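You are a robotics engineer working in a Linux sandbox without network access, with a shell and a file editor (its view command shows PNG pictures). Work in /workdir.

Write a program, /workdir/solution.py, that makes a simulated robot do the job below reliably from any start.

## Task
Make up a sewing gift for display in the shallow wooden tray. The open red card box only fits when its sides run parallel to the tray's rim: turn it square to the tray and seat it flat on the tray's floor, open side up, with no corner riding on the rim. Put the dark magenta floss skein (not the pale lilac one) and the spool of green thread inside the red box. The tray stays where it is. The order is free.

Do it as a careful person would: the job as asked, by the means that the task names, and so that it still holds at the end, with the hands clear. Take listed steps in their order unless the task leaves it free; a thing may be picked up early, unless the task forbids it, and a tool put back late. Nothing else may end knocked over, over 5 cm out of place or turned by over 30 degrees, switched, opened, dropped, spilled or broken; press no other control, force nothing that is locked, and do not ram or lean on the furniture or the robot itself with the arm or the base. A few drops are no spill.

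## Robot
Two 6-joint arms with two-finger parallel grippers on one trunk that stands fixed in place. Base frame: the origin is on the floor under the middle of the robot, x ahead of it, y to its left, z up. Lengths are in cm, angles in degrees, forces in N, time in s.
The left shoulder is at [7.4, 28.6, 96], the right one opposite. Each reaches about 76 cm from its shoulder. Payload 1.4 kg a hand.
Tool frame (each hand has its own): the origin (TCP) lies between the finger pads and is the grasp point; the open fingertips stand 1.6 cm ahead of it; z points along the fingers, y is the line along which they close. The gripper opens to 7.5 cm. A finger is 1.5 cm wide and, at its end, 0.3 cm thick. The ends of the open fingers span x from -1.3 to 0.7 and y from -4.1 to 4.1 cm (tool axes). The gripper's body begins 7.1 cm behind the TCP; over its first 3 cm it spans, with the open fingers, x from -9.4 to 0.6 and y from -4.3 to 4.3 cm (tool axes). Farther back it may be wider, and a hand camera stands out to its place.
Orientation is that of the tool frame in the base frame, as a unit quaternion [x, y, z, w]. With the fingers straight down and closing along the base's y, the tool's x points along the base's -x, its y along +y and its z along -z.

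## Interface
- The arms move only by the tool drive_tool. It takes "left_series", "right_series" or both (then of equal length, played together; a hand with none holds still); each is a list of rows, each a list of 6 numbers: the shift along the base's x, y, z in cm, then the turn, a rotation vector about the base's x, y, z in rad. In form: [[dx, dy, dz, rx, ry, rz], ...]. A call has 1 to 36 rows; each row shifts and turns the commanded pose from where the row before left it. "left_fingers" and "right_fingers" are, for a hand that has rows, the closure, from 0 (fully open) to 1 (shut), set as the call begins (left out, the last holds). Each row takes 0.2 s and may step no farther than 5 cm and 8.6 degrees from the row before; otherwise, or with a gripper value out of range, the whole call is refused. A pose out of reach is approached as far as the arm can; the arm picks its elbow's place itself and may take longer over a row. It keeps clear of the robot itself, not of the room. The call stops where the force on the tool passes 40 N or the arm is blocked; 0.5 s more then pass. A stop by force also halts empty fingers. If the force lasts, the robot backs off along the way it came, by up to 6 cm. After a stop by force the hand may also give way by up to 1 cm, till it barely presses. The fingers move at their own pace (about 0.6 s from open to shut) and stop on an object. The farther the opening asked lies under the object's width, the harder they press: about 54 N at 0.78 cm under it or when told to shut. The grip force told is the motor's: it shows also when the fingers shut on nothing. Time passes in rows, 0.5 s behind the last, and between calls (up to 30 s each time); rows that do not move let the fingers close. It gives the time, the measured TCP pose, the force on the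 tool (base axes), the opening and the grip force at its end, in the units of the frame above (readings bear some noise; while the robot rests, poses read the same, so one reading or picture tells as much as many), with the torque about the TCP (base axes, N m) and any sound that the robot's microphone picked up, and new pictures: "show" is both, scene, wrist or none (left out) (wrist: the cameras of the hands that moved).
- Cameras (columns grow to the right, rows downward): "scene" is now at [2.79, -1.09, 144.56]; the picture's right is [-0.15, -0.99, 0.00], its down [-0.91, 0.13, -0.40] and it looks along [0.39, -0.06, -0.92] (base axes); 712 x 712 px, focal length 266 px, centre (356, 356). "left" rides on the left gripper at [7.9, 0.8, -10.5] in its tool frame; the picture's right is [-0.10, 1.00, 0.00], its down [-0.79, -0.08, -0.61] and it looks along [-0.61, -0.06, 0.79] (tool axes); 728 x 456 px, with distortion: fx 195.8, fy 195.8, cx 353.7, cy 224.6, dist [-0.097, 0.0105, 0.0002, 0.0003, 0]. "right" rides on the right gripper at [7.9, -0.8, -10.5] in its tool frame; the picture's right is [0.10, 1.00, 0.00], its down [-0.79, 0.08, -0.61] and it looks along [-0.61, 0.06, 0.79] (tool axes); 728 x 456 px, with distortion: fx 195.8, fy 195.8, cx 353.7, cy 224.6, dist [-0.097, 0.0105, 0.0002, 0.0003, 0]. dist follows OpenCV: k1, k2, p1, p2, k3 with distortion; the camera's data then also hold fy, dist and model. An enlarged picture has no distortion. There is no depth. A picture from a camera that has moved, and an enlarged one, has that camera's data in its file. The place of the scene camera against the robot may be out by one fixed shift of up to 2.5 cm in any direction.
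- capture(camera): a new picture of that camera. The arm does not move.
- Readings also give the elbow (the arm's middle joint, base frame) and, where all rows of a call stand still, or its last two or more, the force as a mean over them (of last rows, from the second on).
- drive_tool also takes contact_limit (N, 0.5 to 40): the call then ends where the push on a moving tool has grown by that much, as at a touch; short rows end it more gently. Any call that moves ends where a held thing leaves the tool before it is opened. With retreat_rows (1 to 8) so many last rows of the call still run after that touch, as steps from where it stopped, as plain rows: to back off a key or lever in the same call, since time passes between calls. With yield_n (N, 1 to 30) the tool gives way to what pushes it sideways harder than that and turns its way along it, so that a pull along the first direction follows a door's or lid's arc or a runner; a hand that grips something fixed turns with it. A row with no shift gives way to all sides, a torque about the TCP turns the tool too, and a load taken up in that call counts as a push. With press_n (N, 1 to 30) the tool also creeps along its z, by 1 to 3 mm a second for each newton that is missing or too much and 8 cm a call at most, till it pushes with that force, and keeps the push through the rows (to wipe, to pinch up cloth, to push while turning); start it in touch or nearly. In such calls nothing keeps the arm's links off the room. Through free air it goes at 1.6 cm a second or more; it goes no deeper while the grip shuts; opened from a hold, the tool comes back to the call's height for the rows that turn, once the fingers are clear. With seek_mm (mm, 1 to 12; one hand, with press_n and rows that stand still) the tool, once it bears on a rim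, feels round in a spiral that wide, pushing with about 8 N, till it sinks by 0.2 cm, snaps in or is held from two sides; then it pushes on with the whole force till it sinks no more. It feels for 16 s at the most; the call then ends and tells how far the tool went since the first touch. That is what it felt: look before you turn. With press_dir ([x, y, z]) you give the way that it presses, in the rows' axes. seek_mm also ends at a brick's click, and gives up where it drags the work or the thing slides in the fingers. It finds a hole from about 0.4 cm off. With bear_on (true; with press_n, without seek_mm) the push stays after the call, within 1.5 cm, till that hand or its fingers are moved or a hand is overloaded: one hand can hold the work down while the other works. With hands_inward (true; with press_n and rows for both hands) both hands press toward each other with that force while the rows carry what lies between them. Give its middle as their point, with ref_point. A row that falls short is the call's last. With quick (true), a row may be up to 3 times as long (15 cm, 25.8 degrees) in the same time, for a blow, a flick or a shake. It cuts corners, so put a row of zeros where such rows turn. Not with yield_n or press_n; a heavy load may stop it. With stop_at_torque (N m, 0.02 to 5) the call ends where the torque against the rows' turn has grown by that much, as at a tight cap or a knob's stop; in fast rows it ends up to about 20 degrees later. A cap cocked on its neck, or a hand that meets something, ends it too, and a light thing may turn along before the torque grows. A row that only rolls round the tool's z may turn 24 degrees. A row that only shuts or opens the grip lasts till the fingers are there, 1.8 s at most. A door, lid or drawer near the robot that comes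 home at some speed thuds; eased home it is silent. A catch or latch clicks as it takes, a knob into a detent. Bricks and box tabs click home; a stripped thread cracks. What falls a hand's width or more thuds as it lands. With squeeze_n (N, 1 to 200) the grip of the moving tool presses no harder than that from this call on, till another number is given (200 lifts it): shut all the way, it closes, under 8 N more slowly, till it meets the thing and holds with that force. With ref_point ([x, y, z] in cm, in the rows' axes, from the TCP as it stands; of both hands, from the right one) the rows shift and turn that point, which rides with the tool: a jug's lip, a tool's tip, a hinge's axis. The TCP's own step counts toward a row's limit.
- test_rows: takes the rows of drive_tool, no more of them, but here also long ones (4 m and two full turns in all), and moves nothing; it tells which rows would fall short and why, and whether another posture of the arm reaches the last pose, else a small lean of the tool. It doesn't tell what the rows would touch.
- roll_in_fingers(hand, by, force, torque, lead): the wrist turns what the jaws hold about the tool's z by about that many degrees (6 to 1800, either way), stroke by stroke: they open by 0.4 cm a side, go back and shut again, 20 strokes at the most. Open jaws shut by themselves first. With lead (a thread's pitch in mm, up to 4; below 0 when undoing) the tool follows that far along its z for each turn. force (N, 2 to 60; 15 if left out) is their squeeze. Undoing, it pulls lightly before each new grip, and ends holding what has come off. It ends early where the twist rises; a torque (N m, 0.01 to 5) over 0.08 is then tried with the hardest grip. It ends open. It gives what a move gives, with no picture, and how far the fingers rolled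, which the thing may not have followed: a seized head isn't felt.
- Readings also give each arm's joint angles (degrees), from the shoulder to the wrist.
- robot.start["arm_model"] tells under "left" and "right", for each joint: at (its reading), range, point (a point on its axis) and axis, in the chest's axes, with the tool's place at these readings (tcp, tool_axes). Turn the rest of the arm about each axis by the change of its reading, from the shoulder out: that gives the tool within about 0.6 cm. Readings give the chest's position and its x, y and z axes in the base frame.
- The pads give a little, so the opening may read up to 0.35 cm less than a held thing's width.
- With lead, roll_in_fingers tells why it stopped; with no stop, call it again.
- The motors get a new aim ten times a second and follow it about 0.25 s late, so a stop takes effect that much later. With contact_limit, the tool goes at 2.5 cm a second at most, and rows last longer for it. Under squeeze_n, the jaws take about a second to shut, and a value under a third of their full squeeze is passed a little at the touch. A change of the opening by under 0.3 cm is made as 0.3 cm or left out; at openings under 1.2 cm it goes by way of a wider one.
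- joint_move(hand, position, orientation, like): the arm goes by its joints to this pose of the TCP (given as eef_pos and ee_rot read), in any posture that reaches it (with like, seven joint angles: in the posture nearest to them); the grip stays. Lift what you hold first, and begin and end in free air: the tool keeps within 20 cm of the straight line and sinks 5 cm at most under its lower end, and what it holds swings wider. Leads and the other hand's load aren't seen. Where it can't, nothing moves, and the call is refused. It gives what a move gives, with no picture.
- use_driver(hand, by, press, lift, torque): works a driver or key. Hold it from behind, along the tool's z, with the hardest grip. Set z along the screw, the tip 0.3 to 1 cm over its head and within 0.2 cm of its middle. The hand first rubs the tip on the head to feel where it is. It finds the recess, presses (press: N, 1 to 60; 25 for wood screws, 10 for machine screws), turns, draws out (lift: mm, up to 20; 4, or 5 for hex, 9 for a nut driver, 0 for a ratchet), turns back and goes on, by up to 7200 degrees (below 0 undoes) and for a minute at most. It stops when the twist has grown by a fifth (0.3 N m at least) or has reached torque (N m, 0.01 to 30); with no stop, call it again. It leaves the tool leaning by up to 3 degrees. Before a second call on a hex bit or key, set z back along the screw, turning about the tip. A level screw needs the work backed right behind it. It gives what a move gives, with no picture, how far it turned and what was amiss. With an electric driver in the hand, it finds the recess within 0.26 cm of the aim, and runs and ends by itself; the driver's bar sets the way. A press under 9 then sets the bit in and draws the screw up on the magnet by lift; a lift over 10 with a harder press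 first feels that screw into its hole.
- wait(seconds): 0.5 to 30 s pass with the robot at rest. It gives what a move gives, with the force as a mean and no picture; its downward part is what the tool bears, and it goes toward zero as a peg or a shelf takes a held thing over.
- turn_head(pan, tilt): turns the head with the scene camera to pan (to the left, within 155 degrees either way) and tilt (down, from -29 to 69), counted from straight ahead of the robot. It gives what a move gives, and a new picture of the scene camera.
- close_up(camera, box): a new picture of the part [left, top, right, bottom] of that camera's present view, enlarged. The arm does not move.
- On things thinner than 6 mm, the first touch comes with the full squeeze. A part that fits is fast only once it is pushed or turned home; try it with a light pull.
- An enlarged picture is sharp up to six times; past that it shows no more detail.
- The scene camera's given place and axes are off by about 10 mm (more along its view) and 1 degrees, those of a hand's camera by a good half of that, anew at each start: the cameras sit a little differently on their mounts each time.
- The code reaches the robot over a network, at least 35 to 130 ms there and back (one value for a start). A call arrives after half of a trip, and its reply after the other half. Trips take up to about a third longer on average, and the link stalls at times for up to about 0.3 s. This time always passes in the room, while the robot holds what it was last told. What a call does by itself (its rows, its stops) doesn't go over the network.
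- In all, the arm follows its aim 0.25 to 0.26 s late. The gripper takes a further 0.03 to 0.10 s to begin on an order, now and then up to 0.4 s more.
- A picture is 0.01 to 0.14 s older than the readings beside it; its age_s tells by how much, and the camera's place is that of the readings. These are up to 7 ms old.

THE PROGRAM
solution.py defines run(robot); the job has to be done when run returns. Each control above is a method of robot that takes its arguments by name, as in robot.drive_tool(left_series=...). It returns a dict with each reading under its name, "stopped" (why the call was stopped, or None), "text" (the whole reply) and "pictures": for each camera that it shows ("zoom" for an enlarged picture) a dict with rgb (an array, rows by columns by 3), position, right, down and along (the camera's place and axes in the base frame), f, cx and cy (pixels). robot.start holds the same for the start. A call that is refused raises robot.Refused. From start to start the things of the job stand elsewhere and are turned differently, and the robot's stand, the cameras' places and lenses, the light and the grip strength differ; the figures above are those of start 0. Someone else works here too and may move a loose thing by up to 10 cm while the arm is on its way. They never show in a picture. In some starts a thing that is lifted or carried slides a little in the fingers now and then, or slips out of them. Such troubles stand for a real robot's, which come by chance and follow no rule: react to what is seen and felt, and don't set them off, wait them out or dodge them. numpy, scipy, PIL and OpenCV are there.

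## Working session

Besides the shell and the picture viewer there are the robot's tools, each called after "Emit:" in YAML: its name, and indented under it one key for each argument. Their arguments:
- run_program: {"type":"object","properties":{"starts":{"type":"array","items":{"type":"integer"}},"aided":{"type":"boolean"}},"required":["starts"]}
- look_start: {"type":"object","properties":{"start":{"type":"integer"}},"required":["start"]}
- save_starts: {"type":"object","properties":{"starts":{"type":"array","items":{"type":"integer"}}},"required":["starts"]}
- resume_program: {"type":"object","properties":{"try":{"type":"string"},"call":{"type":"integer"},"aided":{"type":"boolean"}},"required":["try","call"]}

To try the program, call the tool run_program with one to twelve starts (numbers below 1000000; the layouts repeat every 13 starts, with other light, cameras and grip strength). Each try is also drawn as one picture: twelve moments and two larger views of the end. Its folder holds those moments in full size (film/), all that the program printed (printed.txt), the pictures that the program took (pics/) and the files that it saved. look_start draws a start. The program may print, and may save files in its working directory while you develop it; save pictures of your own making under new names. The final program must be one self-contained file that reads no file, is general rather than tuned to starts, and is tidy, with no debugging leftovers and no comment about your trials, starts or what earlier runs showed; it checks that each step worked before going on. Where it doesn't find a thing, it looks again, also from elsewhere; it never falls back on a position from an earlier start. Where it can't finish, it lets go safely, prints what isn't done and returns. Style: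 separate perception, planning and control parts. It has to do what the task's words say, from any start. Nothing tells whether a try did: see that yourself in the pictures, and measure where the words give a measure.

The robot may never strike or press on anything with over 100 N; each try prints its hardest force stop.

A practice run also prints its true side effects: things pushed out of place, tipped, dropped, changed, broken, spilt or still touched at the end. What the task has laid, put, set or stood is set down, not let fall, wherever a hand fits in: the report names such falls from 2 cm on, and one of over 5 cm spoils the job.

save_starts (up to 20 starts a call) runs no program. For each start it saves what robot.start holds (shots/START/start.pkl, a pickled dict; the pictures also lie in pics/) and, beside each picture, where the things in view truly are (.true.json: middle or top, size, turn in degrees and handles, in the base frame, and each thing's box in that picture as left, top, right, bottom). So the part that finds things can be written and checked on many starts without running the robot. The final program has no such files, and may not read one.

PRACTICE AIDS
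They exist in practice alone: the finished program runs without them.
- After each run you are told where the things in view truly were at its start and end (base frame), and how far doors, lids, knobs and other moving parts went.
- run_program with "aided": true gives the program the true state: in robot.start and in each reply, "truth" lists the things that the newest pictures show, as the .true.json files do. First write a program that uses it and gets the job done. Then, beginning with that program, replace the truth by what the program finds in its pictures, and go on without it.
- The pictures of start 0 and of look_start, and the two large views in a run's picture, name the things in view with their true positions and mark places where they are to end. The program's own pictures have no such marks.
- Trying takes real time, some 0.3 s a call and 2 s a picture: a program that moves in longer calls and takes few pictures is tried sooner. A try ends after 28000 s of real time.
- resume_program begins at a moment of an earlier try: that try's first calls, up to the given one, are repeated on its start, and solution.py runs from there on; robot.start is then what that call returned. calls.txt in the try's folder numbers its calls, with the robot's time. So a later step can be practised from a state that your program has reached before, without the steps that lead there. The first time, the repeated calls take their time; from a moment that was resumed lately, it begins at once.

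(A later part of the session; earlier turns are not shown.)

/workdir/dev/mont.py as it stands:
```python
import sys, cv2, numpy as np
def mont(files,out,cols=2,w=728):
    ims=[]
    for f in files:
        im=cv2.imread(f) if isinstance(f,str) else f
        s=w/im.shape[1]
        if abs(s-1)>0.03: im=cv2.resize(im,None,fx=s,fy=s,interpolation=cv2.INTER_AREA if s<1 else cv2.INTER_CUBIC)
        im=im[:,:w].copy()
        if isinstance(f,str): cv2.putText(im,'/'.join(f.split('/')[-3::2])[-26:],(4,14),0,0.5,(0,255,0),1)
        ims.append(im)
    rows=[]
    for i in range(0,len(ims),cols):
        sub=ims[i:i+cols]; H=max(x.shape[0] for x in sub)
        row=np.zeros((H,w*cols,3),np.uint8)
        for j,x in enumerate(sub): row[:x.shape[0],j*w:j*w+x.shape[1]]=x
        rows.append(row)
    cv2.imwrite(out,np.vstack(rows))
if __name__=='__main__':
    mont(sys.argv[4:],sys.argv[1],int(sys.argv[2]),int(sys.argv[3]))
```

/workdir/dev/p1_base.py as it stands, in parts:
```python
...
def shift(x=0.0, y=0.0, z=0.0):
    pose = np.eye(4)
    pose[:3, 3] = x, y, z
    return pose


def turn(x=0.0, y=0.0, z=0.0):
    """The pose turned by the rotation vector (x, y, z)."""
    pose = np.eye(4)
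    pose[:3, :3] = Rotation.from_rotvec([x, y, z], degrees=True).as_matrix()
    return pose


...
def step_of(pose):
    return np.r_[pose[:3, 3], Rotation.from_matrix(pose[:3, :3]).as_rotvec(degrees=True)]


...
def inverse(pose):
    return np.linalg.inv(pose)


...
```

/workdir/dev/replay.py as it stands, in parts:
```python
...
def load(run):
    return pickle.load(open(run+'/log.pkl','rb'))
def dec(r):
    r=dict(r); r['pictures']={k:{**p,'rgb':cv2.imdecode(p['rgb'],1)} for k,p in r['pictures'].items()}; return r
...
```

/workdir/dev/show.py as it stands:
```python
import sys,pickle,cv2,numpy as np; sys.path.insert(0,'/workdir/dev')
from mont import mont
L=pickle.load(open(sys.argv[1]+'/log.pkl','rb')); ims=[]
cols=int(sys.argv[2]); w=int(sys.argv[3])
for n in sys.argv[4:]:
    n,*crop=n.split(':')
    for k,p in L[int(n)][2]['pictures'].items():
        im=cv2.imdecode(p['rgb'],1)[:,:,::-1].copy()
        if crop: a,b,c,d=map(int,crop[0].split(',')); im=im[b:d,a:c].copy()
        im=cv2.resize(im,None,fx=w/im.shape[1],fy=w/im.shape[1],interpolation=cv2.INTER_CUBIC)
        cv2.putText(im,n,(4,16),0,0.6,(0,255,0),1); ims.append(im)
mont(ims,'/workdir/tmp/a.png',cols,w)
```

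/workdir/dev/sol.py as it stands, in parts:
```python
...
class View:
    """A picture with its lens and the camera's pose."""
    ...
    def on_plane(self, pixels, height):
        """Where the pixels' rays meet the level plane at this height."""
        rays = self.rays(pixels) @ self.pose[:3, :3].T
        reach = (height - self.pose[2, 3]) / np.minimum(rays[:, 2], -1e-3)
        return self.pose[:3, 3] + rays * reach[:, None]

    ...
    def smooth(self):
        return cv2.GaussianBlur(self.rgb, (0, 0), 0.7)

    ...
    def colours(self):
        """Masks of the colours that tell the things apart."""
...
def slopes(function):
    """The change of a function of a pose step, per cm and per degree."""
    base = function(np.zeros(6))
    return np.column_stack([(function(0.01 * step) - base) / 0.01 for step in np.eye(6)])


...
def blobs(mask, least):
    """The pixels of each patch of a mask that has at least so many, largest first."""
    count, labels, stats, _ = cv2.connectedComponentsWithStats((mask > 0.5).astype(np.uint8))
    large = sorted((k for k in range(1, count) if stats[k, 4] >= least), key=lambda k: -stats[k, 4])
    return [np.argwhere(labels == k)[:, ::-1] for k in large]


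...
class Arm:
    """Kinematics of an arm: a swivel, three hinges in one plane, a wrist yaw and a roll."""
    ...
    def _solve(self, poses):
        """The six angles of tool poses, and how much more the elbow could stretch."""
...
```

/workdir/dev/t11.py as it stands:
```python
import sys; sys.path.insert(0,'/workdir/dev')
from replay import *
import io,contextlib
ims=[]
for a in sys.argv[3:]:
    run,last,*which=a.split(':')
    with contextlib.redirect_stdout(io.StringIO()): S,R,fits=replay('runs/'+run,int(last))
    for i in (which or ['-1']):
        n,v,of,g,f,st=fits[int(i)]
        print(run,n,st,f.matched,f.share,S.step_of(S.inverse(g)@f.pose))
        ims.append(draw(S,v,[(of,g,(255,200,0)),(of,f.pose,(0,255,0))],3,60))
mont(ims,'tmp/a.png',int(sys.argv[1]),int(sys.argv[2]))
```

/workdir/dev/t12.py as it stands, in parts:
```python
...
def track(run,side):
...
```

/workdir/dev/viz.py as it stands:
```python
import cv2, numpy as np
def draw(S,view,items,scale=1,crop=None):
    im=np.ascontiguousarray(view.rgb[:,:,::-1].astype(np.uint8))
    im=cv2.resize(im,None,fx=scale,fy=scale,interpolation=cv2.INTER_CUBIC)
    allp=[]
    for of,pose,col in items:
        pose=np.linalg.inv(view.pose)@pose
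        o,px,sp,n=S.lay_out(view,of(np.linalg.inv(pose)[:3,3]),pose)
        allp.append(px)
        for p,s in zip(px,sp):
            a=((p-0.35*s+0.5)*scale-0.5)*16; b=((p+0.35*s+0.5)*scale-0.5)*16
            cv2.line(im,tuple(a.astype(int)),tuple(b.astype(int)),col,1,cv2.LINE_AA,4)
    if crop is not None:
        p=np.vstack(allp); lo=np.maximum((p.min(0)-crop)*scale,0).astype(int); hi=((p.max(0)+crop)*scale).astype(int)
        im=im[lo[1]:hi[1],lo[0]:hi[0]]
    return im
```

```bash
cd /workdir; cat > dev/t14.py <<'E'
import sys,glob; sys.path.insert(0,'/workdir/dev')
from t12 import *
from scipy.optimize import least_squares
seqs=[]
for k,run in enumerate(sorted(glob.glob('runs/007_*'))):
  L0=load(run)[0][2]
  for side in('left','right'):
    arm=S.Arm(L0['arm_model'][side],np.array(L0['chest position']))
    T=track(run,side); pl=np.zeros(6); pc=None
    for o in T:
        R=o['R']; mv=lambda s: S.shift(*s[:3])@S.shift(*R[:3,3])@S.turn(*s[3:])@S.shift(*-R[:3,3])@R
        o['J']=np.linalg.inv(S.slopes(lambda s: arm._solve(mv(s))[0]))
        lag=np.r_[(o['cmd']-R)[:3,3],S.step_of(o['cmd']@S.inverse(R))[3:]]
        o['dlag']=lag-pl; pl=lag
        o['dc']=o['qc']-(pc if pc is not None else o['qc']); pc=o['qc']
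        o['use']=o['R'][2,3]>80.5 and not o['stopped'] and np.abs(o['dc']).max()<9 and 'contact_limit' in o['a']
    seqs.append((k,T))
def res(d,ks=None):
    out=[]
    for k,T in seqs:
        if ks is not None and k not in ks: continue
        s=np.zeros(6)
        for o in T:
            s2=np.clip(s+o['dc'],-d,d)
            if o['use']: out.append(o['dlag']-o['J']@(s2-s))
            s=s2
    return np.array(out)
print('none',res(np.zeros(6)).std(0),len(res(np.zeros(6))))
W=np.array([1,1,1,.2,.2,.2])
r=least_squares(lambda d:(res(np.abs(d))*W).ravel(),[.2,.7,.3,.2,.3,.25],diff_step=0.05); print(r.x,res(np.abs(r.x)).std(0))
for k in range(8):
    r=least_squares(lambda d:(res(np.abs(d),[k])*W).ravel(),[.2,.7,.3,.2,.3,.25],diff_step=0.05); print(k,len(r.fun)//6,r.x,res(np.abs(r.x),[k]).std(0),res(np.zeros(6),[k]).std(0))
E
python3 dev/t14.py 2>&1 | tail -12
```

```text
none [0.16 0.12 0.55 0.36 0.56 0.18] 168
[0.16 0.86 0.25 0.1  0.29 0.12] [0.12 0.09 0.19 0.23 0.29 0.16]
0 30 [0.17 0.75 0.35 0.22 0.31 0.32] [0.08 0.1  0.17 0.23 0.21 0.16] [0.11 0.1  0.39 0.31 0.45 0.18]
1 6 [0.2  0.91 0.3  0.2  0.3  0.34] [0.13 0.08 0.04 0.14 0.17 0.13] [0.13 0.16 0.78 0.59 0.43 0.08]
2 32 [0.11 0.92 0.24 0.1  0.24 0.15] [0.14 0.1  0.22 0.27 0.37 0.16] [0.16 0.11 0.46 0.28 0.56 0.19]
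3 19 [0.19 0.77 0.42 0.22 0.38 0.11] [0.14 0.08 0.24 0.27 0.31 0.12] [0.2  0.14 0.74 0.35 0.67 0.18]
4 25 [0.31 0.9  0.25 0.03 0.39 0.07] [0.12 0.08 0.17 0.2  0.27 0.12] [0.16 0.12 0.65 0.4  0.61 0.14]
5 17 [0.21 0.97 0.24 0.22 0.4  0.4 ] [0.07 0.06 0.09 0.14 0.15 0.14] [0.14 0.15 0.48 0.46 0.48 0.22]
6 24 [0.09 0.91 0.3  0.32 0.28 0.17] [0.09 0.07 0.16 0.16 0.24 0.1 ] [0.2  0.11 0.61 0.24 0.72 0.15]
7 15 [0.15 0.53 0.34 0.22 0.42 0.22] [0.06 0.06 0.08 0.19 0.24 0.18] [0.1  0.09 0.25 0.36 0.32 0.19]
```

```bash
cd /workdir; cat > dev/t15.py <<'E'
import sys; sys.path.insert(0,'/workdir/dev')
from replay import *
import sol as S
L=load('runs/007_start6')
for n in (10,11,12,61,62):
    if 'zoom' not in L[n][2]['pictures']: continue
    v=S.View(dec(L[n][2])['pictures']['zoom']); print(n,L[n][1],v.size)
    mask = cv2.morphologyEx(v.colours["magenta"], cv2.MORPH_OPEN, np.ones((2, 2)), anchor=(0, 0))
    for p in S.blobs(mask,6):
        c=v.smooth[p[:,1],p[:,0]]; w=v.on_plane(p,77.7+.45)
        print('  ',len(p),w.mean(0),np.ptp(w,axis=0),np.median(c,0),np.median(c[:,2]/c[:,1]).round(2))
E
python3 dev/t15.py | head -40; python3 dev/replay.py runs/007_start9 130 | grep -A40 'scene 77.49' | tail -24 | cut -c1-130
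```

```text
10 {'camera': 'scene', 'box': [131.07661291357724, 132.74036176823225, 579.5799517247193, 581.2437005793744]} [712 712]
   569 [ 95.05 -11.02  78.15] [10.58 10.19  0.  ] [ 76.76  53.2  108.63] 2.02
   558 [101.69 -19.39  78.15] [16.72  3.42  0.  ] [ 77.01  50.75 123.75] 2.44
   131 [50.77 43.05 78.15] [2.26 2.83 0.  ] [148.61  92.44 155.94] 1.75
   98 [55.33 37.71 78.15] [3.22 3.1  0.  ] [154.16 100.81 156.54] 1.61
   74 [59.74 33.33 78.15] [1.91 1.93 0.  ] [140.54  83.83 144.98] 1.84
   61 [ 93.4  -22.53  78.15] [2.23 2.44 0.  ] [133.4   86.07 170.41] 2.0
   51 [ 93.96 -31.43  78.15] [1.92 2.18 0.  ] [140.42  93.1  181.31] 2.01
   46 [ 93.7  -15.63  78.15] [2.23 2.83 0.  ] [ 78.32  59.95 124.51] 2.04
   46 [76.41 -2.21 78.15] [1.84 1.3  0.  ] [ 87.01  64.33 126.13] 1.91
   44 [ 83.98 -22.77  78.15] [1.72 1.7  0.  ] [150.81  95.78 192.62] 1.91
   33 [96.53  1.59 78.15] [1.64 1.66 0.  ] [ 71.52  53.01 102.27] 1.86
   22 [ 91.08 -13.35  78.15] [1.55 1.32 0.  ] [ 72.89  59.61 114.71] 1.92
   22 [89.47  2.96 78.15] [0.91 1.   0.  ] [ 86.87  64.79 124.32] 1.88
11 {'camera': 'scene', 'box': [238.92693575896638, 322.9397712333624, 372.2312901572818, 456.2441256316778]} [712 712]
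61 {'camera': 'scene', 'box': [244.41601851138077, 323.5424810689235, 376.85879081040855, 455.9852533679514]} [712 712]
62 {'camera': 'scene', 'box': [131.58643790077892, 133.77105531473413, 579.0709195302028, 581.255536944158]} [712 712]
   565 [ 95.05 -10.93  78.15] [10.58 10.15  0.  ] [ 76.17  51.73 107.93] 2.05
   559 [101.85 -19.4   78.15] [16.72  3.28  0.  ] [ 77.06  50.74 124.06] 2.44
   131 [50.77 43.06 78.15] [2.26 2.83 0.  ] [147.22  89.57 154.63] 1.82
   95 [55.34 37.7  78.15] [3.21 3.15 0.  ] [152.96  99.98 150.39] 1.56
   78 [59.71 33.29 78.15] [1.91 2.09 0.  ] [136.19  78.55 144.1 ] 1.82
   72 [ 92.67 -14.75  78.15] [4.7  4.18 0.  ] [ 73.53  59.4  120.26] 2.08
   59 [ 93.4  -22.55  78.15] [2.22 2.23 0.  ] [139.01  89.12 177.5 ] 1.93
   54 [ 93.97 -31.47  78.15] [2.23 2.03 0.  ] [142.3   92.72 181.57] 1.95
   51 [76.39 -2.1  78.15] [1.83 1.48 0.  ] [ 82.41  60.87 120.91] 1.99
   39 [ 84.01 -22.74  78.15] [1.43 1.69 0.  ] [146.3   96.2  187.86] 1.96
   32 [96.5   1.5  78.15] [1.64 1.44 0.  ] [65.85 50.29 97.99] 1.89
   25 [89.34  2.94 78.15] [0.91 1.2  0.  ] [ 83.72  63.01 118.  ] 1.88
TROUBLE with the skein: the skein is no longer where it was.
  fit 74 #92 fit_box<survey<survey_by 77 0.59 [-0.67  0.27  1.07 -3.95 -2.06 -2.24]
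  fit 75 #93 fit_tray<fits<find_tray 60 0.86 [-0.15  0.2   0.07 -0.38  0.37  1.75]
  fit 76 #93 fit_tray<fits<find_tray 60 0.85 [-0.09  0.06  0.09 -0.36  0.35 -0.16]
  fit 77 #93 fit_tray<survey<survey_by 78 0.99 [ 0.08 -0.08 -0.17  0.3  -0.03  0.1 ]
  fit 78 #93 fit_box<survey<survey_by 74 0.62 [ 0.19 -0.06 -0.31 -0.46 -0.28 -0.07]
  fit 79 #98 fit_box<survey<survey_by 75 0.6 [-0.48  0.35  0.79 -4.65 -2.3  -2.32]
  fit 80 #99 fit_tray<fits<find_tray 64 0.93 [-0.26  0.21 -0.09 -0.43  0.26  1.96]
  fit 81 #99 fit_tray<fits<find_tray 65 0.96 [ 0.11 -0.04  0.12 -0.44  0.28 -0.2 ]
  fit 82 #99 fit_tray<survey<survey_by 73 0.96 [ 0.1  -0.09 -0.22  0.24  0.06  0.07]
  fit 83 #99 fit_box<survey<survey_by 74 0.64 [ 0.01  0.02 -0.01 -0.22  0.   -0.12]
  fit 84 #105 fit_box<survey<survey_by 70 0.62 [-0.19  0.62  0.55 -7.8  -0.88 -0.61]
  fit 85 #105 fit_tray<fits<find_tray 39 0.87 [-0.06 -0.42 -0.14 -0.76 -0.53  0.71]
  fit 86 #105 fit_tray<fits<find_tray 23 0.38 [-0.18 -0.44 -0.07  0.03  0.26  0.38]
  fit 87 #105 fit_tray<fits<find_tray 44 0.37 [ 0.34 -0.19 -0.12  1.79  0.57  1.42]
  fit 88 #105 fit_tray<fits<find_tray 65 0.47 [ 0.42  0.19 -0.33  0.77 -0.44 -3.79]
  fit 89 #105 fit_tray<fits<find_tray 49 0.38 [ 0.33 -0.13 -0.27  1.22  0.89  0.98]
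  fit 90 #109 fit_box<survey<survey_by 97 0.89 [-0.54 -0.19  0.79 -2.5  -1.87 -0.1 ]
  fit 91 #109 fit_tray<fits<find_tray 29 0.59 [ 0.11  0.18  0.   -0.7   0.05  0.28]
  fit 92 #109 fit_tray<fits<find_tray 28 0.37 [-0.07 -0.01  0.08  0.06  0.25  0.49]
  fit 93 #109 fit_tray<fits<find_tray 28 0.6 [ 0.16 -0.02  0.06 -0.28 -0.1  -2.09]
  fit 94 #109 fit_tray<fits<find_tray 25 0.4 [-0.23 -0.3   0.23  0.19 -0.5   2.3 ]
  fit 95 #109 fit_tray<fits<find_tray 26 0.46 [-0.18  0.01  0.21 -0.1  -0.25 -2.79]
Not done: the red box or the wooden tray was not found.
```

```bash
cd /workdir; python3 dev/t11.py 2 700 007_start9:93:-1 007_start9:109:-6:-5:-10 2>&1 | cut -c1-200; cp tmp/a.png tmp/b.png; python3 dev/show.py runs/007_start6 2 700 62:0,230,250,450 10:330,40,580,260
```

```text
007_start9 93 ['fit_box', 'survey', 'survey_by'] 74 0.6218487394957983 [ 0.19 -0.06 -0.31 -0.46 -0.28 -0.07]
007_start9 109 ['fit_box', 'survey', 'survey_by'] 97 0.8899082568807339 [-0.54 -0.19  0.79 -2.5  -1.87 -0.1 ]
007_start9 109 ['fit_tray', 'fits', 'find_tray'] 29 0.5918367346938775 [ 0.11  0.18  0.   -0.7   0.05  0.28]
007_start9 105 ['fit_tray', 'fits', 'find_tray'] 23 0.38333333333333336 [-0.18 -0.44 -0.07  0.03  0.26  0.38]
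```

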